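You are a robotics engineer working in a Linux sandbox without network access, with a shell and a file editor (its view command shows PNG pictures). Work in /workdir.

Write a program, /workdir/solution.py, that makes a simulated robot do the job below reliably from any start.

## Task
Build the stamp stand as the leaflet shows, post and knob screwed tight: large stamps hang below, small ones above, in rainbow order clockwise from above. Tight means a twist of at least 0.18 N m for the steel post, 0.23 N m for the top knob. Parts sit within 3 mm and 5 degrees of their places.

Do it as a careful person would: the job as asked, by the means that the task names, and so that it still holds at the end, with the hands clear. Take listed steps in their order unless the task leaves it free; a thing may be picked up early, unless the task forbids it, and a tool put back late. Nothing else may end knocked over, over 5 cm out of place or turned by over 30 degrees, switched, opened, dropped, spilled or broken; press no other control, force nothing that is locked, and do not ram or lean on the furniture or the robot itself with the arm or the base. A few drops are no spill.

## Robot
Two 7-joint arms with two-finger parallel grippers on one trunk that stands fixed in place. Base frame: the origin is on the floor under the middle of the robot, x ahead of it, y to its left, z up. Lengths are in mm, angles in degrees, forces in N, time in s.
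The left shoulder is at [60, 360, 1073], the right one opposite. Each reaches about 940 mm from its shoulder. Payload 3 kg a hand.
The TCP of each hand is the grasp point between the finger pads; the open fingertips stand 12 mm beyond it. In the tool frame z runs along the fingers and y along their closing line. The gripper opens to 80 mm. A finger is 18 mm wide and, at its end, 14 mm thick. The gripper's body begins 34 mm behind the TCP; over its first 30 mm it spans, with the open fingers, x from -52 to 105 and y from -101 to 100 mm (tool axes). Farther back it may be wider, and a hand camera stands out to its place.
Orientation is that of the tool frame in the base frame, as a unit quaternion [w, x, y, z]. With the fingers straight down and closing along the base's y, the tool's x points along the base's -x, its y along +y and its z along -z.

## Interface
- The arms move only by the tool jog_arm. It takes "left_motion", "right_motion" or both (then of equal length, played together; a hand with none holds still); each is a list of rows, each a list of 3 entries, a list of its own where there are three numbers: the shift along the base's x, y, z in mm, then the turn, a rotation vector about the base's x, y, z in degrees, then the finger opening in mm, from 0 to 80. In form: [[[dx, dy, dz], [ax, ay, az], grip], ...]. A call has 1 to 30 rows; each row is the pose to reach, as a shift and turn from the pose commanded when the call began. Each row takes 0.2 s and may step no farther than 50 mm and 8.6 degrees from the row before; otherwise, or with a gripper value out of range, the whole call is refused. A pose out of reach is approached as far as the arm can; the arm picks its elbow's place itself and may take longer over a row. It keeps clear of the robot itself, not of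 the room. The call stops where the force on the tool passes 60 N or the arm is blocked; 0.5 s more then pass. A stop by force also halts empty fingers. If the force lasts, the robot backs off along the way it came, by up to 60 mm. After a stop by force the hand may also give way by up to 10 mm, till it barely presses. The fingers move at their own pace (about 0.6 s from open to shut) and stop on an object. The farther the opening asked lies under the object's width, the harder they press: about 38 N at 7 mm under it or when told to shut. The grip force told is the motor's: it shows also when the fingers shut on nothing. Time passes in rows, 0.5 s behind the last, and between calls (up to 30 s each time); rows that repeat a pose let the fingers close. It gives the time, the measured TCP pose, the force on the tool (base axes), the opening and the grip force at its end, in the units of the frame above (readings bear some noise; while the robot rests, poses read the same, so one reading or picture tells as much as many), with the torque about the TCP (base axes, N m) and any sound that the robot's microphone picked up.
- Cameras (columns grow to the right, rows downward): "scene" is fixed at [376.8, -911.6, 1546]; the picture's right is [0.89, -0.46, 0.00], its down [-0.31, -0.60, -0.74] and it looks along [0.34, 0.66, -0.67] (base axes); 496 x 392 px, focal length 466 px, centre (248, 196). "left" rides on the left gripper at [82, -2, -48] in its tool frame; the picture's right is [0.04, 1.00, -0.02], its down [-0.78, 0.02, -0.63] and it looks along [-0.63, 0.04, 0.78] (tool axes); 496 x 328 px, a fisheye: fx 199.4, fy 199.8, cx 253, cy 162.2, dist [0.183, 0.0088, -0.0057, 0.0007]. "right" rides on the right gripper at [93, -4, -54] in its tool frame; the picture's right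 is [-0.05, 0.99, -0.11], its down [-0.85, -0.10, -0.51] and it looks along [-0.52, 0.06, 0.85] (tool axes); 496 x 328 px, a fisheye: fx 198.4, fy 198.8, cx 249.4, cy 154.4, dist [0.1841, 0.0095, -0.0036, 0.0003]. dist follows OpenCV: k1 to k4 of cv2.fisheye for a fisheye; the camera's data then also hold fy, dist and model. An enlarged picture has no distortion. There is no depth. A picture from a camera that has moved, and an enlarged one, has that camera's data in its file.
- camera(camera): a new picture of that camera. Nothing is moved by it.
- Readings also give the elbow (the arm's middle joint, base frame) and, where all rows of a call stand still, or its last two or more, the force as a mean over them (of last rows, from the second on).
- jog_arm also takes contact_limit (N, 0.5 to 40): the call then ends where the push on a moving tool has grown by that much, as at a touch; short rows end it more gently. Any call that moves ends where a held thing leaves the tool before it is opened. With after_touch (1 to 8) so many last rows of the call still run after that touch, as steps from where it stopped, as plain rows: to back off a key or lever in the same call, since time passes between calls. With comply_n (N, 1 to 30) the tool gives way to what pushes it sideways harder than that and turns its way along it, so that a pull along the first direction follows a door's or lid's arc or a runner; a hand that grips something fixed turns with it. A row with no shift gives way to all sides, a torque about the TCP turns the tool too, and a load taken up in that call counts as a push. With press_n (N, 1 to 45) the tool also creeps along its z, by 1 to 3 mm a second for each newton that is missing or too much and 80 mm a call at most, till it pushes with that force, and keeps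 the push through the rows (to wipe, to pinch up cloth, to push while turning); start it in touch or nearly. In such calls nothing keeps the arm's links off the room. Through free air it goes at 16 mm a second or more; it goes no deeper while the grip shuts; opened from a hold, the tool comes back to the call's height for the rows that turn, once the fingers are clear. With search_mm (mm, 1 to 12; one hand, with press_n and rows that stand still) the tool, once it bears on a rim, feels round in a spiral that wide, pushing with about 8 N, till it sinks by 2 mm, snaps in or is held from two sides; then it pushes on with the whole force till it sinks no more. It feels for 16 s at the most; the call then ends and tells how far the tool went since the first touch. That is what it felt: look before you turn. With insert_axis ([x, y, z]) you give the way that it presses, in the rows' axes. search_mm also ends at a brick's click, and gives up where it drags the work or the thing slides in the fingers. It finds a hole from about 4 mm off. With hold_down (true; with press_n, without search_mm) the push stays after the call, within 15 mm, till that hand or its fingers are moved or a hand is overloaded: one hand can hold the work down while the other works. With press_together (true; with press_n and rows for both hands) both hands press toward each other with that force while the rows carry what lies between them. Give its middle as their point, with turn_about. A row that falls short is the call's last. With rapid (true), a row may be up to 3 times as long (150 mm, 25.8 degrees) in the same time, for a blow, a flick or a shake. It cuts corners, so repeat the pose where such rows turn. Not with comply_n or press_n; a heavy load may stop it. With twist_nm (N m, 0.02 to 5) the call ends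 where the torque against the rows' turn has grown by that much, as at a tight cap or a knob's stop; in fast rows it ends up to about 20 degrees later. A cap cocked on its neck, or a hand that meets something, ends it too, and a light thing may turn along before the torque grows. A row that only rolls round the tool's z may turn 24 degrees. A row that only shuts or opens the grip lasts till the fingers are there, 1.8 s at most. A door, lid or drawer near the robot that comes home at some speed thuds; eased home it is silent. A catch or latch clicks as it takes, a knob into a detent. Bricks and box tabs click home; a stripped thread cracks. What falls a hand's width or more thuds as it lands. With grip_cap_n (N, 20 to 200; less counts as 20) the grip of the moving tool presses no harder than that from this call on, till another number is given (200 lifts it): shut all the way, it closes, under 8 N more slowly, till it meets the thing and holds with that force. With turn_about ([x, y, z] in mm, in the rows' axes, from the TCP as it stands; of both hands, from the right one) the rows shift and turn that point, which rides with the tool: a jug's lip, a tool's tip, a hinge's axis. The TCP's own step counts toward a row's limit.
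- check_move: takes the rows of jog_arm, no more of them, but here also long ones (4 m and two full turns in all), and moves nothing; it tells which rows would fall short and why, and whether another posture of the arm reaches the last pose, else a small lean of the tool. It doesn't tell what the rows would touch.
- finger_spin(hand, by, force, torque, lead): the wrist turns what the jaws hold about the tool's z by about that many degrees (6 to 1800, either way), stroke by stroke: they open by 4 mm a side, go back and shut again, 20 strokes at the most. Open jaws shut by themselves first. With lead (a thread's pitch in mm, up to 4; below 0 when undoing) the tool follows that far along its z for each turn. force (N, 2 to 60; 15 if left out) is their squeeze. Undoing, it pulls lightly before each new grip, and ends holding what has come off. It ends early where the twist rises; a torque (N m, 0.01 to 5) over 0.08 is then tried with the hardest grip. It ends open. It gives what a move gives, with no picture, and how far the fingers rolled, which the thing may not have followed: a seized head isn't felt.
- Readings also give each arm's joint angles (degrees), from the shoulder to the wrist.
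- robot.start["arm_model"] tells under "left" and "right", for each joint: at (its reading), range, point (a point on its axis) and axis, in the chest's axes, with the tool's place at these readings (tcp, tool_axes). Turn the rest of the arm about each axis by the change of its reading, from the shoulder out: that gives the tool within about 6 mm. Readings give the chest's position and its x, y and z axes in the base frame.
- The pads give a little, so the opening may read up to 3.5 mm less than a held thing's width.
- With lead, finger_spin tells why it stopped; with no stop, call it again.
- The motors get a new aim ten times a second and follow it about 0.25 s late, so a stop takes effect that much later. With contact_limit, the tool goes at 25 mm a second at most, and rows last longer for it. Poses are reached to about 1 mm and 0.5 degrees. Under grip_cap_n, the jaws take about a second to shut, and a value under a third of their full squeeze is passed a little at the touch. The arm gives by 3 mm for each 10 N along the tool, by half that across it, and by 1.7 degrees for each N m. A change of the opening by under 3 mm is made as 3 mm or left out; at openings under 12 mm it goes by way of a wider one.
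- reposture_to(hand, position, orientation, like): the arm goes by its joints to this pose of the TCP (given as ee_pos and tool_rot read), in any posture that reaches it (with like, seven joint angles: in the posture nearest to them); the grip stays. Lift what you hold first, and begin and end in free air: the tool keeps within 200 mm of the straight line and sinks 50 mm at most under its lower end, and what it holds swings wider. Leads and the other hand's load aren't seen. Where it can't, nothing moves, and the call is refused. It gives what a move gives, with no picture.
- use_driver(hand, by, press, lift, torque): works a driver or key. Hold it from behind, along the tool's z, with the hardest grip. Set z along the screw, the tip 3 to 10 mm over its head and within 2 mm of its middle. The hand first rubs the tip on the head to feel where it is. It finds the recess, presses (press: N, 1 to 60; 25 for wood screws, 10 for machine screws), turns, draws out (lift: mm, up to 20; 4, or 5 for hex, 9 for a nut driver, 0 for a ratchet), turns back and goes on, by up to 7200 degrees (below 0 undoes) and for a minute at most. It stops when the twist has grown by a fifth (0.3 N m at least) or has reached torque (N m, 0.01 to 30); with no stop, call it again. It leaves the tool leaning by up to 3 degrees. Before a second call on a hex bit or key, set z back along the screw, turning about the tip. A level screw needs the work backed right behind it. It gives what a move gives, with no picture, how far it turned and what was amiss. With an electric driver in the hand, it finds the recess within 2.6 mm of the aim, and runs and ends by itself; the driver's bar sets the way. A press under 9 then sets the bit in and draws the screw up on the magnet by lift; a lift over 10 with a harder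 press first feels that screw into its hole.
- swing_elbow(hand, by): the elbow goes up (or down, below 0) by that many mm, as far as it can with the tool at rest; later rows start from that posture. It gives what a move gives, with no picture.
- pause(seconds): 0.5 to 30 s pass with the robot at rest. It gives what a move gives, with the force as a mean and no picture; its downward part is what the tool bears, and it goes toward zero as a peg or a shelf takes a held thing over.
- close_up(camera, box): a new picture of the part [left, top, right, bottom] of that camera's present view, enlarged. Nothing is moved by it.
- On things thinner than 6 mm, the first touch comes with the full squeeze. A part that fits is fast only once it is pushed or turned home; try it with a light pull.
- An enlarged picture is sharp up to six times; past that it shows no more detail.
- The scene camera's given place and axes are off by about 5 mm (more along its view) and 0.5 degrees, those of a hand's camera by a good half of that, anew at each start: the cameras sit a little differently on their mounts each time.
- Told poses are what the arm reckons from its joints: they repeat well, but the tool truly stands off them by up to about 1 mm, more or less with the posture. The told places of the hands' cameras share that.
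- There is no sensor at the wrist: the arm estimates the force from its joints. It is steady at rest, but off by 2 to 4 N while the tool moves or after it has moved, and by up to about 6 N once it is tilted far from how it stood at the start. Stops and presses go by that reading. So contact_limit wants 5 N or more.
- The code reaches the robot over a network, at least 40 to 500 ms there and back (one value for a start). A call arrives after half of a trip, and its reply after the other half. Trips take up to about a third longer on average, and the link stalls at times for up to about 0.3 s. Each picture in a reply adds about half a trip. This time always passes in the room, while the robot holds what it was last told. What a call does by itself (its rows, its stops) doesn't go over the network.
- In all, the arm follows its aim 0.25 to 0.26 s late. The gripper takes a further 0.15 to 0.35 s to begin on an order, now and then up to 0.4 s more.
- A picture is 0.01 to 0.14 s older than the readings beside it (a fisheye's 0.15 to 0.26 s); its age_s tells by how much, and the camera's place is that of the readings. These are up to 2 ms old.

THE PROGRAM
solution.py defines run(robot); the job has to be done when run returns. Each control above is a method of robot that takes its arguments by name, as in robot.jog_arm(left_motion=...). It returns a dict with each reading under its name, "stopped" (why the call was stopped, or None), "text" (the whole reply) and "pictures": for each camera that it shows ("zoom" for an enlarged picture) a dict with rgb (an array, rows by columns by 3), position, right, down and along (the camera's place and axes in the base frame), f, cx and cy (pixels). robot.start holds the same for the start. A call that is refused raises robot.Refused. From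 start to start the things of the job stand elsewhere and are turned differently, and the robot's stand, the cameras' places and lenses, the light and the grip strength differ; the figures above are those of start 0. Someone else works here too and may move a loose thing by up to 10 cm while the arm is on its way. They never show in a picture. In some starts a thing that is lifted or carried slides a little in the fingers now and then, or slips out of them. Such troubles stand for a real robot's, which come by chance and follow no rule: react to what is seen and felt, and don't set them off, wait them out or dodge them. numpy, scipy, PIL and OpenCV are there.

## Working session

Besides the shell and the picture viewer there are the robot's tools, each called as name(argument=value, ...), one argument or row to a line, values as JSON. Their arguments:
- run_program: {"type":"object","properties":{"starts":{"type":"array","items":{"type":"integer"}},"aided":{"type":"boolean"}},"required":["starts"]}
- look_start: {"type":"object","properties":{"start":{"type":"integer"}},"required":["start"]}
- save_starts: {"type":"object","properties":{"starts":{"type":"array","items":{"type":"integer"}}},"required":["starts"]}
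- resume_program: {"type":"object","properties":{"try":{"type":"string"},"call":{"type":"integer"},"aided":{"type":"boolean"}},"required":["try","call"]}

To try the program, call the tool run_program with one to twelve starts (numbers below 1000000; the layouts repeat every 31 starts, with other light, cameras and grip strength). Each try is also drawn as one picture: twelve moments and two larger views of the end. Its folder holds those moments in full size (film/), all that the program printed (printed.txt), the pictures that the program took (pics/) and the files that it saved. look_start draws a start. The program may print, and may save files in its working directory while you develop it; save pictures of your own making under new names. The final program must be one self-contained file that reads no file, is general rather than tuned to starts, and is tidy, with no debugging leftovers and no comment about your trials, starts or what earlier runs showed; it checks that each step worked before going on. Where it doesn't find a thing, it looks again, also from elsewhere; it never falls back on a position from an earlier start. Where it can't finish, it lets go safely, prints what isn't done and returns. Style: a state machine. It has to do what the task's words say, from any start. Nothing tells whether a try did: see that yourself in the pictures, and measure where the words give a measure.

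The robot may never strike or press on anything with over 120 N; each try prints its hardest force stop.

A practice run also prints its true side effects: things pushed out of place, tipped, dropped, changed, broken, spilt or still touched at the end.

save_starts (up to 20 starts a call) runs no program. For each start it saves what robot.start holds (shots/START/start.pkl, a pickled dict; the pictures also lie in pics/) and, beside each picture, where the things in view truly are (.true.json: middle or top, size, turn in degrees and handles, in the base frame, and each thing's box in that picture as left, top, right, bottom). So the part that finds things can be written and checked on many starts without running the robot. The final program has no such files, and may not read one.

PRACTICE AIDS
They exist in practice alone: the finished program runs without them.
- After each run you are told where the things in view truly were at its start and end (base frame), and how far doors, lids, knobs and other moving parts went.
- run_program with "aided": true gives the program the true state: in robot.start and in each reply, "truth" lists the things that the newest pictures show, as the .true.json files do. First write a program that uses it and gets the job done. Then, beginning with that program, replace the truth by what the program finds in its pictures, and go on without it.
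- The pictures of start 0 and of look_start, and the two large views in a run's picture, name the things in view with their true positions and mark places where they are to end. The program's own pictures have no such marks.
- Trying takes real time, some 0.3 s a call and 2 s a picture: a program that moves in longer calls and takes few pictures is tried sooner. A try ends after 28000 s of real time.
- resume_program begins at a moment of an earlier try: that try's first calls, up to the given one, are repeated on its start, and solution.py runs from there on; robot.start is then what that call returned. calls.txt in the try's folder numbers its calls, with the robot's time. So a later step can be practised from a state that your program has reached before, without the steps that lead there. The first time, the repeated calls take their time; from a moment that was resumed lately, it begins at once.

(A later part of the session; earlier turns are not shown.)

```bash
cd /workdir/dev; ls; wc -l *.py; ./tr '015_*' | cut -c1-220 | head -150
```

```text
a_shapes.py
again.py
b_vision.py
base.py
bh.py
bs.py
c_find.py
d_arm.py
e1.py
e2.py
e3.py
e4.py
e5.py
e_scene.py
ed.py
f_plan.py
fk.py
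fks
g_job.py
lg
mk
rp.py
t1.py
t10.py
t11.py
t2.py
t3.py
t4.py
t5.py
t6.py
t7.py
t8.py
t9.py
tops.py
tr
vt.py
why.py
z_dev.py
   231 a_shapes.py
     8 again.py
   331 b_vision.py
    79 base.py
    18 bh.py
    29 bs.py
   212 c_find.py
   181 d_arm.py
    25 e1.py
    39 e2.py
    28 e3.py
    45 e4.py
    38 e5.py
   244 e_scene.py
     4 ed.py
   307 f_plan.py
    96 fk.py
   568 g_job.py
    16 rp.py
    19 t1.py
    42 t10.py
    14 t11.py
    25 t2.py
    51 t3.py
    31 t4.py
    28 t5.py
    30 t6.py
    22 t7.py
     6 t8.py
    37 t9.py
     5 tops.py
    60 vt.py
    18 why.py
   106 z_dev.py
  2993 total
== 015_start0  637 1236 END cpu 45
search_mm: 100 | right arm didnt arrive: held thing left tool: 218 402 | MOVE_STAND Lred: 241 | SET_DOWN Lorange: 292 | things have moved near knob: 366 | SET_DOWN Syellow: 378 | things have moved near Sgreen: 390 | SET_
== 015_start1  606 1012 END cpu 41
search_mm: 101 | ADJUST Lgreen: 170 | MOVE_STAND Lred: 264 | right arm didnt arrive: held thing left tool: 450 | 
== 015_start11  634 1128 END cpu 39
search_mm: 104 | MOVE_STAND Lpurple: 256 | ADJUST Lpurple: 301 | ADJUST Lorange: 327 | ADJUST Lyellow: 341 | MOVE_STAND Sgreen: 565 | ADJUST Sgreen: 606 | 
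== 015_start12  687 1072 END cpu 41
right arm didnt arrive: held thing left tool: 297 420 614 | SET_DOWN Sblue: 518 | ADJUST Sblue: 548 | SET_DOWN Spurple: 574 629 | MOVE_STAND Spurple: 582 | ADJUST Sred: 671 | 
== 015_start13  645 1164 END cpu 52
SET_DOWN Spurple: 77 574 | search_mm: 128 | MOVE_STAND Lgreen: 227 | things have moved near Lorange: 275 | ADJUST Lpurple: 329 | ADJUST Lorange: 343 | ADJUST Sblue: 614 | ADJUST Sorange: 628 | 
== 015_start15  126 148 END cpu 18
left arm didnt arrive: held thing left tool: 75 | SEARCH Ldisc: 78 | Ldisc cant be gripped: 86 88 90 92 94 96 98 100 102 104 106 10 | 
== 015_start4  435 627 END cpu 38
SET_DOWN Sblue: 69 | search_mm: 122 | ADJUST Lblue: 232 | MOVE_STAND Lorange: 286 | ADJUST Lgreen: 338 | ADJUST Sdisc: 378 | knob cant be gripped: 394 396 398 400 402 404 406 408 410 412 | 
== 015_start5  610 974 END cpu 40
SET_DOWN Sgreen: 69 | SET_DOWN knob: 89 | ADJUST Lred: 299 | ADJUST Lgreen: 326 | MOVE_STAND Sred: 555 | 
== 015_start6  390 592 END cpu 44
MOVE_STAND Lred: 202 | MOVE_STAND Lgreen: 262 | things have moved near knob: 346 | knob cant be gripped: 348 350 352 354 356 358 360 362 364 366 | 
== 015_start7  553 696 END cpu 42
fingers met something at knob: 63 71 | SET_DOWN knob: 86 91 96 100 | left arm didnt arrive out of reach: 89 94 98 | SET_DOWN Sorange: 118 | MOVE_STAND Lgreen: 268 309 330 351 372 391 423 443 463 483 | right arm didnt arr
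== 015_start8  657 1070 END cpu 43
SET_DOWN knob: 67 | search_mm: 122 | ADJUST Lyellow: 219 | MOVE_STAND Lred: 293 | things have moved near Lred: 322 332 342 | ADJUST Sorange: 528 | MOVE_STAND Sblue: 602 | 
== 015_start9  578 1069 END cpu 43
search_mm: 80 102 355 | right arm didnt arrive: held thing left tool: 234 | MOVE_STAND Lred: 257 | SEARCH Spurple: 445 | ADJUST Sorange: 562 | 
```

```bash
cd /workdir/dev; cat g_job.py
```

```text
# ---------------------------------------------------------------- the job

OVERVIEW_HEIGHT, FREE_HEIGHT = 1115.0, 1170.0
OVERVIEWS = ((440.0, 10.0), (380.0, 0.0), (490.0, 14.0))
CALIBRATION_POSES = ((-70, 0, 290), (-70, 0, 165), (0, 18, 165), (85, 0, 165), (165, -22, 165))
SEARCH_GRID = tuple(itertools.product((500.0, 780.0), (-620.0, -360.0, -100.0, 160.0, 400.0)))
STROKE, USUAL_TURNS, LEAST_SINK = 270.0, {"post": 4.3, "knob": 6.0}, {"post": 3.0, "knob": 1.6}
SNUG_TWIST, PROOF_TWIST, MOST_TWIST = 0.4, 0.33, 0.8
MOST_VISITS, MOST_ADJUSTMENTS, MOST_HOIST = 20, 3, 12.0


class Job:
    """The state machine. Each state is a method that returns the next state, or None at the end."""

    def __init__(self, robot):
        readings = dict(robot.start)
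        self.robot = robot
        self.arms = [Arm(robot, hand, readings) for hand in HANDS]
        self.arm = self.arms[1]
        self.scene = self.planner = None
        self.views, self.measures = [], {}
        self.overviews = itertools.cycle(OVERVIEWS)
        self.part = self.grasp = self.hold = None
        self.relay, self.spin, self.stand_turn, self.stand_shift = False, 0.0, 0.0, 0 * Z
        self.way_out = []
        self.wound = 0.0
        self.tight, self.inspected, self.moved_early = set(), set(), set()
        self.misses, self.adjustments = collections.Counter(), collections.Counter()

    def run(self):
        state, visits, last_trouble = self.survey, collections.Counter(), "the work doesn't get on"
        while state is not None:
            visits[state, self.part] += 1
            if visits[state, self.part] > MOST_VISITS:
                print(f"Giving up: {last_trouble}.")
                state = self.finish
            try:
                state = state()
            except (Trouble, self.robot.Refused) as trouble:
                state, last_trouble = self.recover, trouble

    # ------------------------------------------------------------ moves and looks that the states share

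    def held(self):
        return [] if self.hold is None else [self.part.at(self.arm.T @ self.hold)]

    def go(self, goal, *beyond):
        """Takes the working arm to the goal if there is a clear way and it can go on from there. Tells whether it did."""
        stations = self.planner.route(self.arm, goal, None if self.hold is None else self.part.at(self.hold))
        if stations is None or not self.arm.can_go(*stations, *beyond):
            return False
        self.arm.move(*stations)
        return True

    def travel(self, goal, purpose=None):
        """Takes the working arm to the goal, if need be by way of its usual posture high over the desk.

        If it can't get there, the pose `purpose` isn't chosen again.
        """
        arm, beyond = self.arm, [] if purpose is None else [purpose]
        if self.go(goal, *beyond):
            return
        if any(self.go(pose([x, np.clip(arm.T[1, 3], -500, 500), FREE_HEIGHT], arm.T[:3, :3])) for x in (450.0, 560.0)):
            arm.unwind()
            if self.go(goal, *beyond):
                return
        self.planner.banned += [(arm, T) for T in beyond]
        raise NoWay(f"the {arm.hand} arm has no way to the {self.part}")

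    def park(self, arm):
        self.arm = arm
        goal = pose([400.0, 500.0 * arm.side, OVERVIEW_HEIGHT], tool_axes(0.0))
        if not arm.is_at(goal, 30.0):
            self.travel(goal)
            if arm.twisted:
                arm.unwind()

    def use(self, arm):
        """Makes this the working arm, with the other one out of its way."""
        self.park(self.arms[1 - self.arms.index(arm)])
        self.arm = arm
        return arm

    def look(self, point=None, radius=None, beside=()):
        """Takes a picture and measures in it the held part, the stand and the loose parts."""
        view = self.arm.look(point, radius)
        if self.hold is not None:
            self.hold = measure_hold(self.part, self.hold, view, self.scene.known)
        self.scene.observe(view, [*self.held(), *beside])
        if point is not None and (self.scene.missing or not self.scene.stand_known):
            self.scene.observe(self.arm.look(), [*self.held(), *beside])
        return view

    def go_and_look(self, point, roll, height=230.0, radius=None):
        """Looks at a point from nearby, with the hand rolled so far from its usual yaw."""
        arm = self.use(min(self.arms, key=lambda arm: norm(point - arm.shoulder) - 150 * (arm is self.arm)))
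        yaw = arm.azimuth(point) - arm.side * roll
        T = pose(point - 70 * heading(yaw) + height * Z, tool_axes(yaw))
        points = self.scene.obstacles()
        while arm.stretch(T) > EASY_STRETCH or self.planner.room(arm, T, points, FULL_OPENING) < 25:
            T = shifted(T, 10 * Z - 15 * heading(arm.azimuth(T[:3, 3])))
        self.travel(T)
        return self.look(None if radius is None else point, radius)

    def look_at_stand(self, roll):
        view = self.go_and_look(self.scene.lead.origin - 20 * Z, roll, 140.0, 125.0)
        if self.scene.stand_known and self.scene.mounted("small disc"):
            self.scene.follow_lower_tier(view)
        return view

    def take(self, grasp):
        """Closes the fingers on a part, looking twice on the way in whether things are still as planned."""
        part, arm, scene, T = grasp.part, self.use(grasp.arm), self.scene, grasp.T
        arm.opening = grasp.width + SPARE_OPENING
        self.travel(hover_over(T), T)
        for short in (24.0, 0.0):
            before = {other: other.T for other in scene.known}
            self.look(*(self.stand_ball() if part in scene.stand else () if part.kind in PLATES else (part.centre, part.radius + 60)))
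            if not scene.stand_known or scene.missing or any(norm(other.origin - was[:3, 3]) > 8 for other, was in before.items()):
                raise Trouble(f"things have moved near the {part}")
            T = shifted(T, part.origin - before[part][:3, 3]) if part.upright else part.T @ inverse(before[part]) @ T
            self.way_out = [hover_over(T)]
            if arm.creep(shifted(T, -short * T[:3, 2])):
                raise Trouble(f"the fingers met something at the {part}")
        self.close_on(part, grasp.width)

    def close_on(self, part, width):
        self.arm.grip(0)
        if abs(self.arm.gap + 1 - width) > 4.5:
            raise Trouble(f"the fingers didn't close on the {part}")

    def carry(self, part):
        """Notes that the part now rides with the hand, squarely between the fingers."""
        hold = inverse(self.arm.T) @ part.T
        axis = hold[:3, 2]
        self.hold = turned(hold, swing(axis, axis * (Y if abs(axis[1]) > 0.8 else X + Z)), 0 * Z)
        self.hold[1, 3] = 0.0
        self.scene.put(part)

    def release(self):
        """Opens the fingers and draws the hand back."""
        arm = self.arm
        if self.hold is not None:
            self.part.T, self.hold = arm.T @ self.hold, None
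        self.way_out = [hover_over(arm.T)]
        arm.grip(max(arm.gap, self.part.grip_width) + SPARE_OPENING - 2)
        self.back_out()

    def back_out(self):
        way, self.way_out = self.way_out, []
        if way:
            self.arm.move(*way, step=12.0)

    def stand_ball(self):
        lead = self.scene.lead
        return lead.centre, lead.radius + 35

    def line_up(self):
        """Brings the held part near its place and measures both. Returns the way in, or None if it has changed."""
        def way_in():
            return self.planner.way_in(self.part, self.scene.place_of(self.part), self.hold, self.spin)

        planned = way_in()
        self.travel(planned[0], planned[-1])
        self.look()
        way = way_in()
        change = inverse(planned[0]) @ way[0]
        return way if self.scene.stand_known and norm(change[:3, 3]) < 7 and norm(turn_vector(change[:3, :3])) < 5 else None

    def miss(self, what):
        """The trouble of a part that missed its place. Every second time it is set down and gripped anew."""
        self.misses[self.part] += 1
        self.relay = self.misses[self.part] % 2 == 0 or "disc" in self.part.kind
        return Trouble(f"the {self.part} {what}")

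    def top_grasp(self, part, angle, shift=0 * Z):
        """A grasp along the axis of the post or the knob, from which the hand can roll clockwise by the angle."""
        point = part.origin + Z * grasp_height(part, 0)
        arm = min(self.arms, key=lambda arm: max(arm.stretch(pose(point, DOWN)), arm.stretch(pose(point + shift, DOWN)),
                                                 660 + (arm is not self.arm)))
        low, high = ROLL_RANGE[arm.hand]
        yaw = arm.azimuth(point) + np.clip(angle / 2, low + 5 + angle, high - 5)
        return Grasp(0.0, part, arm, 0, pose(point, tool_axes(yaw)), part.grip_width)

    def stroke(self, angle, speed, sink, **options):
        """Rolls clockwise by `speed` a row while aiming `sink` mm lower. Returns the angle and whether it stopped."""
        arm, start = self.arm, self.arm.T
        self.way_out = [hover_over(start)]
        angles = np.linspace(0, angle, int(np.ceil(abs(angle) / speed)) + 1)
        poses = [shifted(turned(start, start[:3, 2] * a), -Z * (sink + (sink > 0) * THREAD_PITCH * a / 360)) for a in angles]
        stopped = arm.play([poses[0], *poses, shifted(poses[-1], Z * sink)], **options)
        return arm.attitude(start)[1] - arm.attitude(arm.T)[1], bool(stopped)

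    def roll_left(self):
        """How far the hand can still roll clockwise."""
        return self.arm.roll(self.arm.T) - ROLL_RANGE[self.arm.hand][0] - 5

    def turns_left(self):
        """About how many more turns the thread takes."""
        return USUAL_TURNS[self.part.kind] - self.wound / 360

    def regrip(self):
        """Opens the fingers, rolls back for a full stroke and closes them again on the post or the knob."""
        arm, part = self.arm, self.part
        arm.grip(part.grip_width + SPARE_OPENING)
        start, angle = arm.T, STROKE - self.roll_left()
        rolls = [turned(start, -start[:3, 2] * angle * share) for share in eased(abs(angle) / 22, 2)]
        thread_left = max(1.0, THREAD_PITCH * self.turns_left())
        height = self.scene.place_of(part)[2, 3] + grasp_height(part, 0) + thread_left
        goal = pose([*part.origin[:2], height], tool_axes(arm.attitude(start)[1] + angle))
        if arm.play(rolls):
            raise Trouble(f"the hand met something at the {part}")
        arm.move(goal)
        self.close_on(part, part.grip_width)

    # ------------------------------------------------------------ states: getting to know the desk

    def survey(self):
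        """Looks over the desk from above and finds its height, the foot, the discs and the leaflet."""
        (left, right), (x, tilt) = self.arms, next(self.overviews)
        self.views = []
        for arm, y in ((right, -520.0), (left, 0.0), (left, 280.0), (right, -250.0)):
            rise = Z * max(0.0, OVERVIEW_HEIGHT - 60 - arm.T[2, 3])
            arm.move(shifted(arm.T, rise), pose([x, y, OVERVIEW_HEIGHT], tool_axes(0.0, tilt)))
            self.views.append((arm, arm.look()))
        views = sorted((view for _, view in self.views), key=lambda view: view.T[1, 3])
        desk, parts = find_desk_height(views), []
        for kind in PLATES:
            parts.append(first_sight(kind, parts[0].scale if parts else 1.0, views, desk, parts))
            if parts[-1] is None:
                raise Trouble(f"the {kind} isn't to be seen")
        leaflet = find_leaflet(views, parts[0])
        if leaflet is None:
            raise Trouble("the leaflet isn't to be seen")
        self.scene = Scene(desk, parts[0], parts[1:], leaflet)
        self.planner = Planner(self.scene, self.arms)
        return self.calibrate

    def calibrate(self):
        """Looks at a large part from all round, to learn how a camera sits, the desk's height and the kit's scale."""
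        arm = next((arm for arm in self.arms[::-1] if arm not in self.measures), None)
        if arm is None:
            return self.take_stock
        self.use(arm)
        part = min(self.scene.known, key=lambda part: norm(part.origin - arm.shoulder))
        azimuth, views = arm.azimuth(part.origin), []
        for roll, tilt, height in CALIBRATION_POSES:
            T = pose(part.origin + Z * height, tool_axes(azimuth - arm.side * roll, tilt))
            self.travel(shifted(T, -heading(azimuth) * max(20 + 1.5 * abs(tilt), 1.1 * (arm.stretch(T) - 680))))
            views.append(arm.look(part.point(10.0), 110.0))
            if rough_fit(part, views[-1]).score < GOOD_FIT:
                raise Trouble(f"the {part} isn't where it was")
        if fit_mount(part, views, ()) < 0.7:
            raise Trouble(f"the {arm.hand} camera's views don't agree")
        arm.mount = views[0].mount
        self.measures[arm] = part.origin[2], part.scale
        return self.calibrate

    def take_stock(self):
        """Finds the small parts in the survey's views."""
        for arm, view in self.views:
            view.mount = arm.mount
        self.scene.set_measures(*np.mean(list(self.measures.values()), 0))
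        self.scene.look_for_missing([view for _, view in self.views])
        return self.search

    def search(self):
        """Looks from other places until nothing is missing."""
        scene = self.scene
        last_seen = (scene.missing[0] if scene.missing and scene.stand_known else scene.foot).origin
        outlooks = [(last_seen[:2], roll) for roll in (0, 80, -70, 160)] * (scene.area is not None)
        outlooks += [(spot, roll) for roll in (0, 80) for spot in SEARCH_GRID]
        for spot, roll in outlooks:
            if scene.stand_known and not scene.missing:
                break
            with contextlib.suppress(Trouble):
                self.views.append((self.arm, self.go_and_look(np.array([*spot, scene.desk]), roll)))
        if scene.missing or not scene.stand_known:
            print(f"Not found: the {scene.missing[0] if scene.missing else 'stand'}.")
            return self.finish
        if scene.area is None:
            tell_colours_apart([part for part in scene.loose if part.colour], [view for _, view in self.views])
            scene.mark_out()
        return self.choose

    # ------------------------------------------------------------ states: building

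    def choose(self):
        """Decides what comes next in the leaflet's order, and how to get at it."""
        scene, planner = self.scene, self.planner
        if self.hold is not None:
            return self.deliver
        if scene.missing or not scene.stand_known:
            return self.search
        top = scene.stand[-1].kind
        for self.part in (part for part in scene.stand[1:] if part.kind == top):
            if top in SCREWED and self.part not in self.tight:
                return self.screw
            if not scene.sits_well(self.part) and self.adjustments[self.part] < MOST_ADJUSTMENTS:
                return self.adjust
        if top in OTHER_SIZE and top not in self.inspected and all(part.kind != top for part in scene.loose):
            return self.inspect
        if not scene.loose:
            return self.finish
        if top == "foot" and not planner.reaches_stand():
            return self.plan_relay([scene.foot])
        step = min(map(step_of, scene.loose))
        for part in (part for part in scene.loose if step_of(part) > step and part not in self.moved_early):
            if part.upright and norm(part.origin - scene.foot.origin) < 260 and not planner.is_handy(part) and planner.any_grasps(part):
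                return self.plan_relay([part])
        grasps = {part: planner.grasps(part) for part in scene.loose if step_of(part) == step}
        self.stand_turn, self.grasp = planner.next_move(grasps)
        if self.grasp is None:
            return self.plan_relay(list(grasps))
        self.part, self.relay, self.stand_shift = self.grasp.part, False, 0 * Z
        return self.move_stand if self.stand_turn else self.fetch

    def plan_relay(self, parts):
        """Gets ready to move one of the parts to a handier place, or something that is in their way."""
        self.grasp = self.planner.clearing_move(parts)
        if self.grasp is None:
            self.stand_turn, self.stand_shift = 0.0, self.planner.stand_shift(parts)
            return self.move_stand
        self.part, self.relay = self.grasp.part, True
        return self.fetch

    def fetch(self):
        """Picks the chosen part up. A disc will hide the stand, so the stand is measured first."""
        part, arm = self.part, self.use(self.grasp.arm)
        if "disc" in part.kind and not self.relay:
            self.sight_stud()
        self.take(self.grasp)
        self.carry(part)
        self.way_out = [shifted(arm.T, lift_of(part, arm.T))]
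        self.back_out()
        if "disc" in part.kind or not part.upright:
            self.look()
        return self.deliver

    def sight_stud(self):
        stud = self.scene.mounted(STUD_OF[self.part.kind]).point(STUD_TOP)
        T = pose(stud + 40 * Z, tool_axes(self.arm.azimuth(stud)))
        self.travel(shifted(T, T[:3, 0] * max(0.0, 1.1 * (self.arm.stretch(T) - EASY_STRETCH))))
        self.look(*self.stand_ball())

    def deliver(self):
        """Decides where the held part goes: to its place if the hand can take it there, else back to the desk."""
        if self.relay or not self.scene.stand_known:
            return self.set_down
        cost, self.spin = self.planner.placings(self.arm, self.part, self.hold, self.scene.place_of(self.part))[0]
        if not np.isfinite(cost):
            return self.set_down
        return self.hang if self.part.colour else self.mount

    def set_down(self):
        """Sets the held part down on a free spot of the desk."""
        arm, part = self.arm, self.part
        place, spin = self.planner.resting_place(arm, part, self.hold)
        above, down = self.planner.way_in(part, place, self.hold, spin, on_desk=True)
        self.travel(above, down)
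        self.way_out = [above]
        arm.creep(shifted(down, 3 * Z), limit=6.0) or arm.creep(shifted(down, -4 * Z), step=1.5, limit=5.0)
        self.scene.put(part, self.scene.loose)
        self.moved_early.add(part)
        self.release()
        part.T = pose([*part.origin[:2], place[2, 3]], turn(Z * spin) @ place[:3, :3])
        self.look(part.centre, part.radius + 70)
        return self.choose

    def mount(self):
        """Lowers a disc, the post or the knob over its stud."""
        arm, part = self.arm, self.part
        way = self.line_up()
        if way is None:
            return self.deliver
        above, seat = way
        sunk = above[2, 3] - STUD_GAP - LEAST_SINK.get(part.kind, 3.0)
        self.way_out = [above]
        arm.creep(shifted(above, (6 - STUD_GAP) * Z), limit=6.0) or arm.creep(shifted(seat, -4 * Z), step=2.5, limit=6.0)
        if arm.T[2, 3] > sunk - 1:
            arm.play([arm.T] * 4, press_n=8.0, search_mm=5.0, insert_axis=[0.0, 0.0, -1.0])
            arm.creep(shifted(arm.T, Z * (seat[2, 3] - 4 - arm.T[2, 3])), step=2.5, limit=6.0)
        lowest, highest = (seat[2, 3], sunk) if part.kind in SCREWED else (seat[2, 3] - 3, seat[2, 3] + 3)
        if not lowest < arm.T[2, 3] < highest:
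            raise self.miss("didn't go onto its stud")
        move_together(self.scene.stand, pose((arm.T - seat)[:3, 3] * [1, 1, 0]))
        if part.kind in SCREWED:
            self.scene.put(part, self.scene.stand)
            self.wound = 0.0
            return self.screw
        self.release()
        return self.check

    def hang(self):
        """Slides a stamp's neck into its slot and lowers its head onto the disc."""
        arm = self.arm
        way = self.line_up()
        if way is None:
            return self.deliver
        _, entry, over, seat = way
        out = self.scene.place_of(self.part)[:3, 0]
        self.way_out = [arm.T]
        if arm.creep(entry, shifted(entry, -out * (self.part.radius + 4))):
            raise self.miss("met something before its slot")
        self.way_out = [entry] + self.way_out
        if arm.creep(over, shifted(seat, 0.3 * Z), step=4.0, limit=8.0) and norm((arm.T - seat)[:2, 3]) > 2.5:
            raise self.miss("didn't slide into its slot")
        self.release()
        return self.check

    def check(self):
        """Measures where the part that was just let go has come to rest."""
        scene, part = self.scene, self.part
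        view = self.look(*self.stand_ball(), beside=[part]) if part.colour else self.look(beside=[part])
        if not scene.find_on_stand(part, view):
            scene.put(part, scene.missing)
            raise Trouble(f"the {part} isn't on the stand")
        scene.put(part, scene.stand)
        return self.choose

    def adjust(self):
        """Takes a part that is on the stand but off its place, and moves it there."""
        scene, part = self.scene, self.part
        self.adjustments[part] += 1
        grasps = self.planner.grasps(part)
        if not grasps:
            return self.choose
        self.take(min(grasps, key=lambda grasp: grasp.cost - 5 * (grasp.arm is self.arm)))
        self.carry(part)
        if "disc" in part.kind:
            self.look()
        shift, angle = scene.off_place(self.held()[0])
        start, goal = self.arm.T, turned(shifted(self.arm.T, -shift * [1, 1, 0]), -angle * Z)
        self.arm.creep(shifted(start, 3 * Z), shifted(goal, 3 * Z), goal, step=2.0)
        self.release()
        return self.check

    def screw(self):
        """Gets a hold of the post or the knob, which stands on its stud, with the tool along its axis."""
        part, scene, hold = self.part, self.scene, self.hold
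        if hold is None:
            self.take(self.top_grasp(part, STROKE))
            return self.run_down
        if angle_between(hold[:3, 2], -Z) < 3 and norm(hold[:3, 3] - Z * grasp_height(part, 0)) < 3:
            part.T, self.hold = pose(self.arm.T[:3, 3] - Z * hold[2, 3]), None
            return self.run_down
        self.release()
        part.T = pose([*scene.place_of(part)[:2, 3], part.origin[2]])
        return self.screw

    def run_down(self):
        """Makes one stroke down the thread. Pressing on the part keeps the foot from turning along.

        The knob goes slowly near the end, since a late stop would turn the post and the small disc along.
        """
        if self.roll_left() < 30:
            self.regrip()
        gently = self.part.kind == "knob" and self.turns_left() < 2.5
        angle, snug = self.stroke(self.roll_left(), 3.0 if gently else 12.0, 6.0, twist_nm=PROOF_TWIST if gently else SNUG_TWIST)
        self.wound += angle
        return self.tighten if snug or self.turns_left() < -4 else self.run_down

    def tighten(self):
        """Tries with a fresh grip whether the part bears more than the twist asked for, at once and without turning."""
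        part, scene = self.part, self.scene
        self.regrip()
        overdue = self.turns_left() < -4
        angle, firm = self.stroke(30.0, 1.5, 9.0 if overdue else 6.0, twist_nm=PROOF_TWIST)
        self.wound += angle
        if overdue and not firm:
            raise Trouble(f"the {part} doesn't get tight")
        if not firm or angle > 6:
            return self.tighten if firm else self.run_down
        if self.turns_left() > 2:
            self.wound += self.stroke(self.roll_left() - STROKE, 6.0, 0.0)[0]
            raise Trouble(f"the {part} binds on its thread")
        if part.kind == "post":
            self.stroke(20.0, 3.0, 8.0, twist_nm=MOST_TWIST)
        self.release()
        part.T = scene.place_of(part)
        self.tight.add(part)
        return self.remeasure

    def move_stand(self):
        """Takes the stand's weight by its top, and turns empty slots to the front or shifts it aside."""
        scene = self.scene
        self.part = scene.mounted("knob") or scene.mounted("post")
        self.take(self.top_grasp(self.part, self.stand_turn, self.stand_shift))
        arm, start, hoist = self.arm, self.arm.T, 0.0
        while hoist < MOST_HOIST and arm.T[2, 3] < start[2, 3] + 1:
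            arm.play([shifted(arm.T, 3 * Z)])
            hoist += 3
        if self.stand_turn:
            self.stroke(self.stand_turn, 8.0, 0.0)
        else:
            arm.play(arm.through([shifted(arm.T, self.stand_shift)], step=6.0))
        arm.play(arm.through([shifted(arm.T, -hoist * Z)], step=2.0))
        motion = arm.T @ inverse(start)
        move_together(scene.stand, turned(pose((arm.T - start)[:3, 3] * [1, 1, 0]), Z * bearing(motion[:3, 0]), arm.T[:3, 3]))
        self.release()
        return self.remeasure

    def remeasure(self):
        """Finds out anew how the stand is turned, after the hand has twisted it."""
        self.scene.stand_known = False
        self.look_at_stand(np.clip(-self.arm.side * self.arm.roll(self.arm.T), -60, 100))
        return self.choose

    def inspect(self):
        """Looks at the stand from three sides once a tier is full, to see that every stamp still hangs in its slot."""
        scene = self.scene
        top, stamps = scene.stand[-1].kind, [part for part in scene.stand if part.colour]
        expected, found = set(), set()
        for roll in (140, 30, -80):
            view = self.look_at_stand(roll)
            if not scene.stand_known:
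                return self.choose
            shown = {stamp for stamp in stamps if Outline(stamp, view, scene.known).share > 0.35} - found
            expected |= shown
            found |= {stamp for stamp in shown if scene.find_on_stand(stamp, view)}
        for self.part in expected - found:
            scene.put(self.part, scene.missing)
            raise Trouble(f"the {self.part} has left its slot")
        self.inspected.add(top)
        return self.choose

    # ------------------------------------------------------------ states: trouble and the end

    def recover(self):
        """Gets the hand back into free air after a trouble and finds out what it still holds."""
        arm = self.arm
        if self.scene is None or len(self.measures) < len(self.arms):
            return self.survey
        if self.hold is not None and (arm.lost_hold or arm.gap < 3):
            self.part.T, self.hold = arm.T @ self.hold, None
            self.scene.put(self.part, self.scene.missing)
            self.way_out = [shifted(arm.T, LIFT * Z)] * bool(self.way_out)
        if self.hold is None and arm.opening == 0:
            arm.grip(max(arm.gap, self.part.grip_width) + SPARE_OPENING)
        self.back_out()
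        self.look()
        return self.choose

    def finish(self):
        """Lets go of what is held, takes the hands away and says what isn't done."""
        steps = [self.back_out, self.set_down] if self.hold is not None else [self.release] if self.arm.opening == 0 else []
        steps += [functools.partial(self.park, arm) for arm in self.arms if self.planner]
        for step in steps:
            with contextlib.suppress(Trouble, self.robot.Refused):
                step()
        undone = self.undone()
        print(f"Not done: {'; '.join(undone)}." if undone else "The stamp stand is built.")
        return None

    def undone(self):
        scene = self.scene
        if scene is None or scene.area is None:
            return ["the whole stand"]
        absent = scene.loose + scene.missing + self.held()
        return ([f"the {part} isn't on the stand" for part in absent]
                + [f"the {part} isn't tight" for part in scene.stand if part.kind in SCREWED and part not in self.tight]
                + [f"the {part} is off its place" for part in scene.stand[1:] if not scene.sits_well(part, 3.0, 5.0)])


def run(robot):
    Job(robot).run()
```

```bash
cd /workdir/dev; cat f_plan.py
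```

```text
# ---------------------------------------------------------------- planning

HAND_BOXES = (
    ((-22, -103, -60), (22, 103, -33)),
    ((-33, -103, -106), (33, 103, -55)),
    ((-54, -19, -84), (-28, 19, -43)),
    ((25, -20, -104), (80, 20, -66)),
    ((-50, -92, -160), (50, 92, -104)),
    ((-62, -62, -270), (62, 62, -160)),
)
GRASP_TILTS = {"stamp": (0, 8, 15, 22, 30, 38, 45, -15, -25, -35, -45, -55), "disc": (0, 10, 20, -12, -22, -32, -42),
               "other": (0, 12, 24, 38, -15, -30, -42, -52)}
LYING_TILTS, MAKESHIFT_TILTS, MAKESHIFT_SKEWS = (-48, -43), (-58, -48, -35, -20, 0, 15), (0, 14, -14, 28, -28)
HOVER, LIFT, SLOT_LIFT, LINE_UP_LIFT, STUD_GAP, SPARE_OPENING = 60.0, 40.0, 12.0, 55.0, 18.0, 13.0
EASY_COST = 16.0
LEAST_ROOM, SURE_ROOM, AMPLE_ROOM, TRAVEL_ROOM = 2.5, 6.0, 12.0, 16.0

Grasp = collections.namedtuple("Grasp", "cost part arm tilt T width")


def fingertip_depth(tilt):
    return 12 * np.cos(np.radians(tilt)) + 9 * abs(np.sin(np.radians(tilt)))


def grasp_height(part, tilt):
    """How far above its lower end an upright part is gripped."""
    if part.colour:
        return HEAD_UNDER * part.scale + 2.5 + fingertip_depth(tilt)
    if "disc" in part.kind:
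        return PLATE * part.scale + 1.8 + fingertip_depth(tilt)
    return KNOB_UNDER * part.scale + 8 if part.kind == "knob" else STUD_TOP * part.scale - 30


def hover_over(T):
    return shifted(T, -HOVER * T[:3, 2])


def lift_of(part, T):
    """The shift that lifts a part which is gripped with the tool at T."""
    return LIFT * Z if part.upright else -HOVER * T[:3, 2]


def way_to_grip(part, T):
    return [hover_over(T), shifted(T, -T[:3, 2] * HOVER / 3), shifted(T, lift_of(part, T) * 0.8), T]


def slides_freely(part, shift, points):
    """Whether the part can be shifted past the points. Those that it already touches don't count."""
    points = points[(part.distance(points) > 3) & (norm(points - part.centre) < 250)]
    return not any((part.distance(points - share * shift) < 1).any() for share in (0.25, 0.5, 0.75, 1.0))


def cheapest(grasps):
    return sorted((grasp for grasp in grasps if np.isfinite(grasp.cost)), key=lambda grasp: grasp.cost)


class Planner:
    """Chooses grasps and ways that the arms can reach and that keep them clear of everything."""

    def __init__(self, scene, arms, least_room=LEAST_ROOM):
        self.scene, self.arms, self.least_room = scene, arms, least_room
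        self.banned, self.blocked = [], None

    def room(self, arm, T, points, opening, held=None):
        """The least distance from the arm, and from what it holds (in the tool frame), to the points."""
        camera = arm.mount[:3, 3] - 11 * arm.mount[:3, 2]
        boxes = np.array([*HAND_BOXES, (camera - 19, camera + 19), *finger_boxes(min(opening, FULL_OPENING))], float)
        middles, halves = boxes.mean(1), (boxes[:, 1] - boxes[:, 0]) / 2
        lowest = T[2, 3] + middles @ T[2, :3] - halves @ abs(T[2, :3])
        room = min(30.0, lowest[:len(HAND_BOXES) + 1].min() - self.scene.desk)
        local = (points - T[:3, 3]) @ T[:3, :3]
        local = local[(abs(local[:, 0]) < 150) & (abs(local[:, 1]) < 130)]
        near = np.asfortranarray(local[local[:, 2] < 40])
        if len(near):
            room = min(room, np.sqrt((np.maximum(abs(near.T - middles[..., None]) - halves[..., None], 0) ** 2).sum(1).min()))
        if held is not None and len(local):
            room = min(room, held.distance(local).min())
        flange = T[:3, 3] - WRIST_BACK * T[:3, 2]
        tall = points[points[:, 2] > flange[2] - 95] - flange
        if len(tall):
            forearm = unit(arm.shoulder - flange)
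            room = min(room, norm(tall - np.outer(np.clip(tall @ forearm, 0, 400), forearm)).min() - 62)
        return room

    def cost(self, arm, poses, points, opening, held=None):
        """How awkward a run through the poses is; infinite if it can't be done."""
        last = poses[-1]
        if not all(arm.reaches(T) for T in poses) or any(
                arm is other and norm(T[:3, 3] - last[:3, 3]) < 15 and norm(turn_vector(T[:3, :3].T @ last[:3, :3])) < 16
                for other, T in self.banned):
            return np.inf
        room = np.inf
        for T in poses[::-1]:
            room = min(room, self.room(arm, T, points, opening, held))
            if room < self.least_room:
                return np.inf
        return (max(0.0, AMPLE_ROOM - room) + np.interp(arm.stretch(last), (630, EASY_STRETCH, MOST_STRETCH), (0, 4, 9))
                + 0.05 * angle_between(last[:3, 2], -Z) + 0.02 * abs(arm.roll(last)))

    def grasp(self, part, arm, tilt, T, width, points, extra=0.0):
        return Grasp(extra + self.cost(arm, way_to_grip(part, T), points, width + SPARE_OPENING), part, arm, tilt, T, width)

    def grasps(self, part):
        """The grasps with which the part can be stood upright: the best for each arm and each tilt of the tool."""
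        points = self.scene.obstacles_near(part, part.origin, part in self.scene.stand[1:])
        if not part.upright:
            return self.lying_grasps(part, points, GRIP_PIECE[part.kind], LYING_TILTS, (0,))
        return cheapest(self.upright_grasps(part, points, 0.0))

    def upright_grasps(self, part, points, short):
        """Grasps of a standing part, with the fingers stopping `short` of its axis."""
        tilts = GRASP_TILTS.get(part.kind.split()[-1], GRASP_TILTS["other"]) if slides_freely(part, LIFT * Z, points) else ()
        for tilt, arm in itertools.product(tilts, self.arms):
            point = part.origin + part.axis * grasp_height(part, tilt)
            if arm.stretch(pose(point, tool_axes(arm.azimuth(point), abs(tilt)))) < MOST_STRETCH + short:
                poses = (pose(point - np.copysign(short, tilt) * heading(yaw), tool_axes(yaw, tilt))
                         for yaw in arm.azimuth(point) + np.arange(0, 360, 12))
                yield from cheapest(self.grasp(part, arm, tilt, T, part.grip_width, points, short) for T in poses)[:1]

    def lying_grasps(self, part, points, piece, tilts, skews):
        """Grasps of one piece of a fallen part, or of its two ends, with the tool's yaw off its axis by the skews."""
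        _, radius, low, high = (None, part.height / 2, 0.0, part.height) if piece is None else part.cylinders()[piece]
        own = surface_points(part.kind) * part.scale
        around = np.concatenate([points, apply(part.T, own[(own[:, 2] < low - 1) | (own[:, 2] > high + 1)])])
        found = []
        for arm, tilt, skew, gap in itertools.product(self.arms, tilts, skews, (2.0, 7.5)):
            point = part.origin + part.axis * (low + high) / 2
            point[2] = max(point[2], self.scene.desk + gap + fingertip_depth(tilt))
            T = pose(point, tool_axes(bearing(part.axis) + skew, tilt))
            found.append(self.grasp(part, arm, tilt, T, 2 * radius, around, gap + 0.25 * abs(wrap(skew, 180))))
        return [grasp for grasp in cheapest(found) if slides_freely(part, lift_of(part, grasp.T), points)]

    def any_grasps(self, part):
        """The grasps of the part, or else those with which it can at least be laid somewhere else."""
        grasps, points = self.grasps(part), self.scene.obstacles_near(part, part.origin, False)
        if part.upright:
            return grasps or cheapest(grasp for short in (4.0, 7.5) for grasp in self.upright_grasps(part, points, short))
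        skews = [end + skew for end in (0, 180) for skew in MAKESHIFT_SKEWS]
        ways = [(0, skews), (GRIP_PIECE[part.kind], skews)] + [(None, (90, -90))] * bool(part.height < FULL_OPENING - 2)
        return grasps or cheapest(grasp for piece, skews in ways for grasp in self.lying_grasps(part, points, piece, MAKESHIFT_TILTS, skews))

    def is_handy(self, part):
        """Whether the part can be gripped as it lies, or where it stands when its turn has come."""
        if part.kind == "foot" or not part.upright:
            return part.upright or bool(self.grasps(part))
        later = Planner(self.scene.cleared(part), self.arms, SURE_ROOM)
        return any(later.upright_grasps(part, later.scene.obstacles_near(part, part.origin, False), 0.0))

    def way_in(self, part, place, hold, spin, on_desk=False):
        """The tool's poses that bring a held part to a place, turned by `spin` about the upright."""
        if on_desk:
            offsets = [LIFT * Z, 0 * Z]
        elif part.colour:
            out = place[:3, 0] * (SEAT_DEPTH * part.scale + part.radius + 11)
            offsets = [out + LINE_UP_LIFT * Z, out + SLOT_LIFT * Z, SLOT_LIFT * Z, 0 * Z]
        else:
            offsets = [(self.scene.mounted(STUD_OF[part.kind]).point(STUD_TOP)[2] + STUD_GAP - place[2, 3]) * Z, 0 * Z]
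        return [shifted(turned(place, Z * spin, part.at(place).centre), offset) @ inverse(hold) for offset in offsets]

    def placings(self, arm, part, hold, place, on_desk=False):
        """The cost and the spin of each way to bring a held part to a place and draw back, the best first."""
        points, options = self.scene.obstacles_near(part, place[:3, 3], not on_desk), []
        opening = (arm.gap if on_desk else part.grip_width) + SPARE_OPENING
        for spin in range(0, 360, 60 if part.kind == "small disc" and not on_desk else 12):
            way = self.way_in(part, place, hold, spin, on_desk)
            cost = self.cost(arm, way, points, opening, part.at(hold))
            if np.isfinite(cost) and np.isinf(self.cost(arm, [hover_over(way[-1])], points, opening)):
                cost = np.inf
            if part.colour and not on_desk:
                cost += 0.02 * abs(wrap(bearing(way[-1][:3, 0]) - bearing(place[:3, 0])))
            options.append((cost, spin))
        return sorted(options)

    def best_direct(self, grasps, place):
        """The grasp with which one hand best takes a part all the way to a place, and what that costs
        on top of the part's easiest grasp."""
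        best = np.inf, None
        for grasp in grasps:
            cost = grasp.cost - grasps[0].cost + 10 * (grasp.tilt != 0 and grasp.part.kind in SCREWED)
            if cost < best[0] - 2:
                cost += self.placings(grasp.arm, grasp.part, inverse(grasp.T) @ grasp.part.T, place)[0][0]
                if cost < best[0]:
                    best = cost, grasp
        return best

    def next_move(self, grasps):
        """How far to turn the stand first, if at all, and the grasp to go on with; None if there is none."""
        def options(angle):
            motion = turned(pose(), -angle * Z, self.scene.foot.origin)
            found = [self.best_direct(choice, motion @ self.scene.place_of(part)) for part, choice in grasps.items()]
            return sorted(found, key=lambda option: option[0])

        now = options(0)
        if now[0][0] < EASY_COST or not next(iter(grasps)).colour:
            return 0, now[0][1]
        turns = {angle: options(angle) for angle in range(30, 271, 30)}
        angle = min(turns, key=lambda angle: sum(min(cost, 2.5 * EASY_COST) for cost, _ in turns[angle]))
        return (angle, turns[angle][0][1]) if turns[angle][0][0] < now[0][0] - 4 else (0, now[0][1])

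    def clearing_move(self, due):
        """A grasp for moving a part to a handier place: one that is due, or else one that is in the way of those."""
        self.blocked = None
        for grasp in cheapest(grasp for part in due for grasp in self.any_grasps(part)):
            return grasp
        options, unhindered = [], Planner(self.scene.cleared(), self.arms)
        for wanted in (grasp for part in due for grasp in unhindered.any_grasps(part)[:12]):
            options.append(([other for other in self.scene.loose if other is not wanted.part and self.hinders(other, wanted)], wanted))
        for others, wanted in sorted(options, key=lambda option: len(option[0])):
            for grasp in cheapest(grasp for other in others for grasp in self.any_grasps(other)):
                self.blocked = wanted
                return grasp
        return None

    def stand_shift(self, due):
        """A shift of the whole stand over free desk, after which one of the parts can be gripped."""
        scene = self.scene
        points, later = scene.obstacles(scene.stand), Planner(scene.cleared(), self.arms, SURE_ROOM)
        for length, angle in itertools.product((50, 90, 130), range(0, 360, 20)) if scene.mounted("post") else ():
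            shift = length * heading(angle)
            later.scene.stand = [part.at(shifted(part.T, shift)) for part in scene.stand]
            if (scene.is_desk(scene.foot.origin + shift, scene.foot.radius) and self.reaches_stand(shift)
                    and all(slides_freely(part, shift * 1.1, points) for part in scene.stand) and any(map(later.any_grasps, due))):
                return shift
        raise Trouble(f"the {due[0]} can't be gripped")

    def reaches_stand(self, shift=0 * Z):
        """Whether a hand can work from straight above at the top of the stand, before and after a shift."""
        top = pose(self.scene.foot.point(2 * STUD_TOP), DOWN)
        return any(max(arm.stretch(top), arm.stretch(shifted(top, shift))) < EASY_STRETCH + 10 for arm in self.arms)

    def hinders(self, part, grasp):
        points = apply(part.T, surface_points(part.kind) * part.scale)
        return any(self.room(grasp.arm, T, points, grasp.width + SPARE_OPENING) < SURE_ROOM for T in way_to_grip(grasp.part, grasp.T))

    def resting_places(self, arm, part, hold):
        """Free places and spins to set a held part down at, the nearest first and upright if it can be."""
        foot = self.scene.foot
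        builder = min(self.arms, key=lambda other: norm(foot.origin - other.shoulder))
        for lean in (lean for lean in (0, 12, 20, 90, 97, 108) if angle_between(hold[:3, 2], -Z) < lean + 65):
            spots, gaps = self.scene.free_spots(part, part.height / 2 + 22 if lean > 45 else part.radius + 12)
            far = norm((spots - builder.shoulder)[:, :2]) - (740 if part is foot else 690)
            way = norm((spots - part.centre)[:, :2])
            rating = way + 300 * (way < 35) + 6 * np.maximum(far, 0) + 4 * np.maximum(part.radius + 55 + lean / 2 - gaps, 0)
            resting = part.at(pose(rotation=turn(unit(swing(hold[:3, 2], -Z)) @ hold[:3, :3] * -lean)))
            tried = []
            for spot in spots[np.argsort(rating)]:
                if len(tried) < 60 and norm(spot - arm.shoulder) < 950 and all(norm(spot - other) > 30 for other in tried):
                    tried.append(spot)
                    place = shifted(resting.T, spot - [*resting.centre[:2], resting.lowest])
                    options = self.placings(arm, part, hold, place, on_desk=True)
                    yield from ((place, spin) for cost, spin in options[:None if lean > 45 else 1] if cost < EASY_COST + 4)

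    def resting_place(self, arm, part, hold):
        """The first resting place where the part will be handy and in nobody's way, or else the first of all."""
        first = None
        for place, spin in self.resting_places(arm, part, hold):
            there = part.at(self.way_in(part, place, hold, spin, on_desk=True)[-1] @ hold)
            if not (self.blocked and self.hinders(there, self.blocked)) and self.is_handy(there):
                return place, spin
            first = first or (place, spin)
        if first is None:
            raise Trouble(f"there is no place to set the {part} down")
        return first

    def route(self, arm, goal, held=None):
        """The stations of a clear way to the goal, as low over the desk as there is one; None if there is none."""
        points, start = self.scene.obstacles(), arm.T

        def room_at(T):
            over_desk = np.inf if held is None else held.at(T @ held.T).lowest - self.scene.desk
            return min(over_desk, self.room(arm, T, points, max(arm.gap, arm.opening), held))

        ends = [(T, room_at(T) - 1) for T in (start, goal)]

        def lack(*stations):
            """The share of the wanted room that is missing on the way. Less is wanted near a cramped end."""
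            worst = 0.0
            for T in (T for a, b in zip(stations, stations[1:]) for T in arm.way(a, b, step=15.0, ramp=1)):
                wanted = min(TRAVEL_ROOM, *(room + 0.15 * max(0.0, norm(T[:3, 3] - end[:3, 3]) - 40
                                            + 2 * norm(turn_vector(T[:3, :3].T @ end[:3, :3]))) for end, room in ends))
                worst = max(worst, (wanted - room_at(T)) / max(wanted, 1.0))
                if worst > 0.6 or not arm.reaches(T, 8.0):
                    return np.inf
            return worst

        def raised(T, height, back=0.0):
            T = shifted(T, Z * (height - T[2, 3]))
            return shifted(T, -heading(arm.azimuth(T[:3, 3])) * max(back, 1.1 * (arm.stretch(T) - EASY_STRETCH)))

        def step_aside(T):
            steps = [T, hover_over(T)] + [shifted(T, 30 * heading(a) + 20 * Z) for a in range(0, 360, 45)]
            best = min(steps, key=lambda step: lack(T, step, raised(step, step[2, 3] + 120)))
            return [] if best is T else [best]

        if lack(start, goal) == 0:
            return [goal]
        leaving, coming = [start, *step_aside(start)], [*step_aside(goal), goal]
        best = lack(start, goal), [goal]
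        for rise, back in itertools.product(range(0, 330, 30), (0.0, 70.0)):
            height = max(leaving[-1][2, 3], coming[0][2, 3]) + rise
            stations = [*leaving[1:], raised(leaving[-1], height, back), raised(coming[0], height, back), *coming]
            best = min(best, (lack(start, *stations), stations), key=lambda option: round(option[0], 1))
            if best[0] < 0.05:
                break
        return best[1] if np.isfinite(best[0]) else None
```

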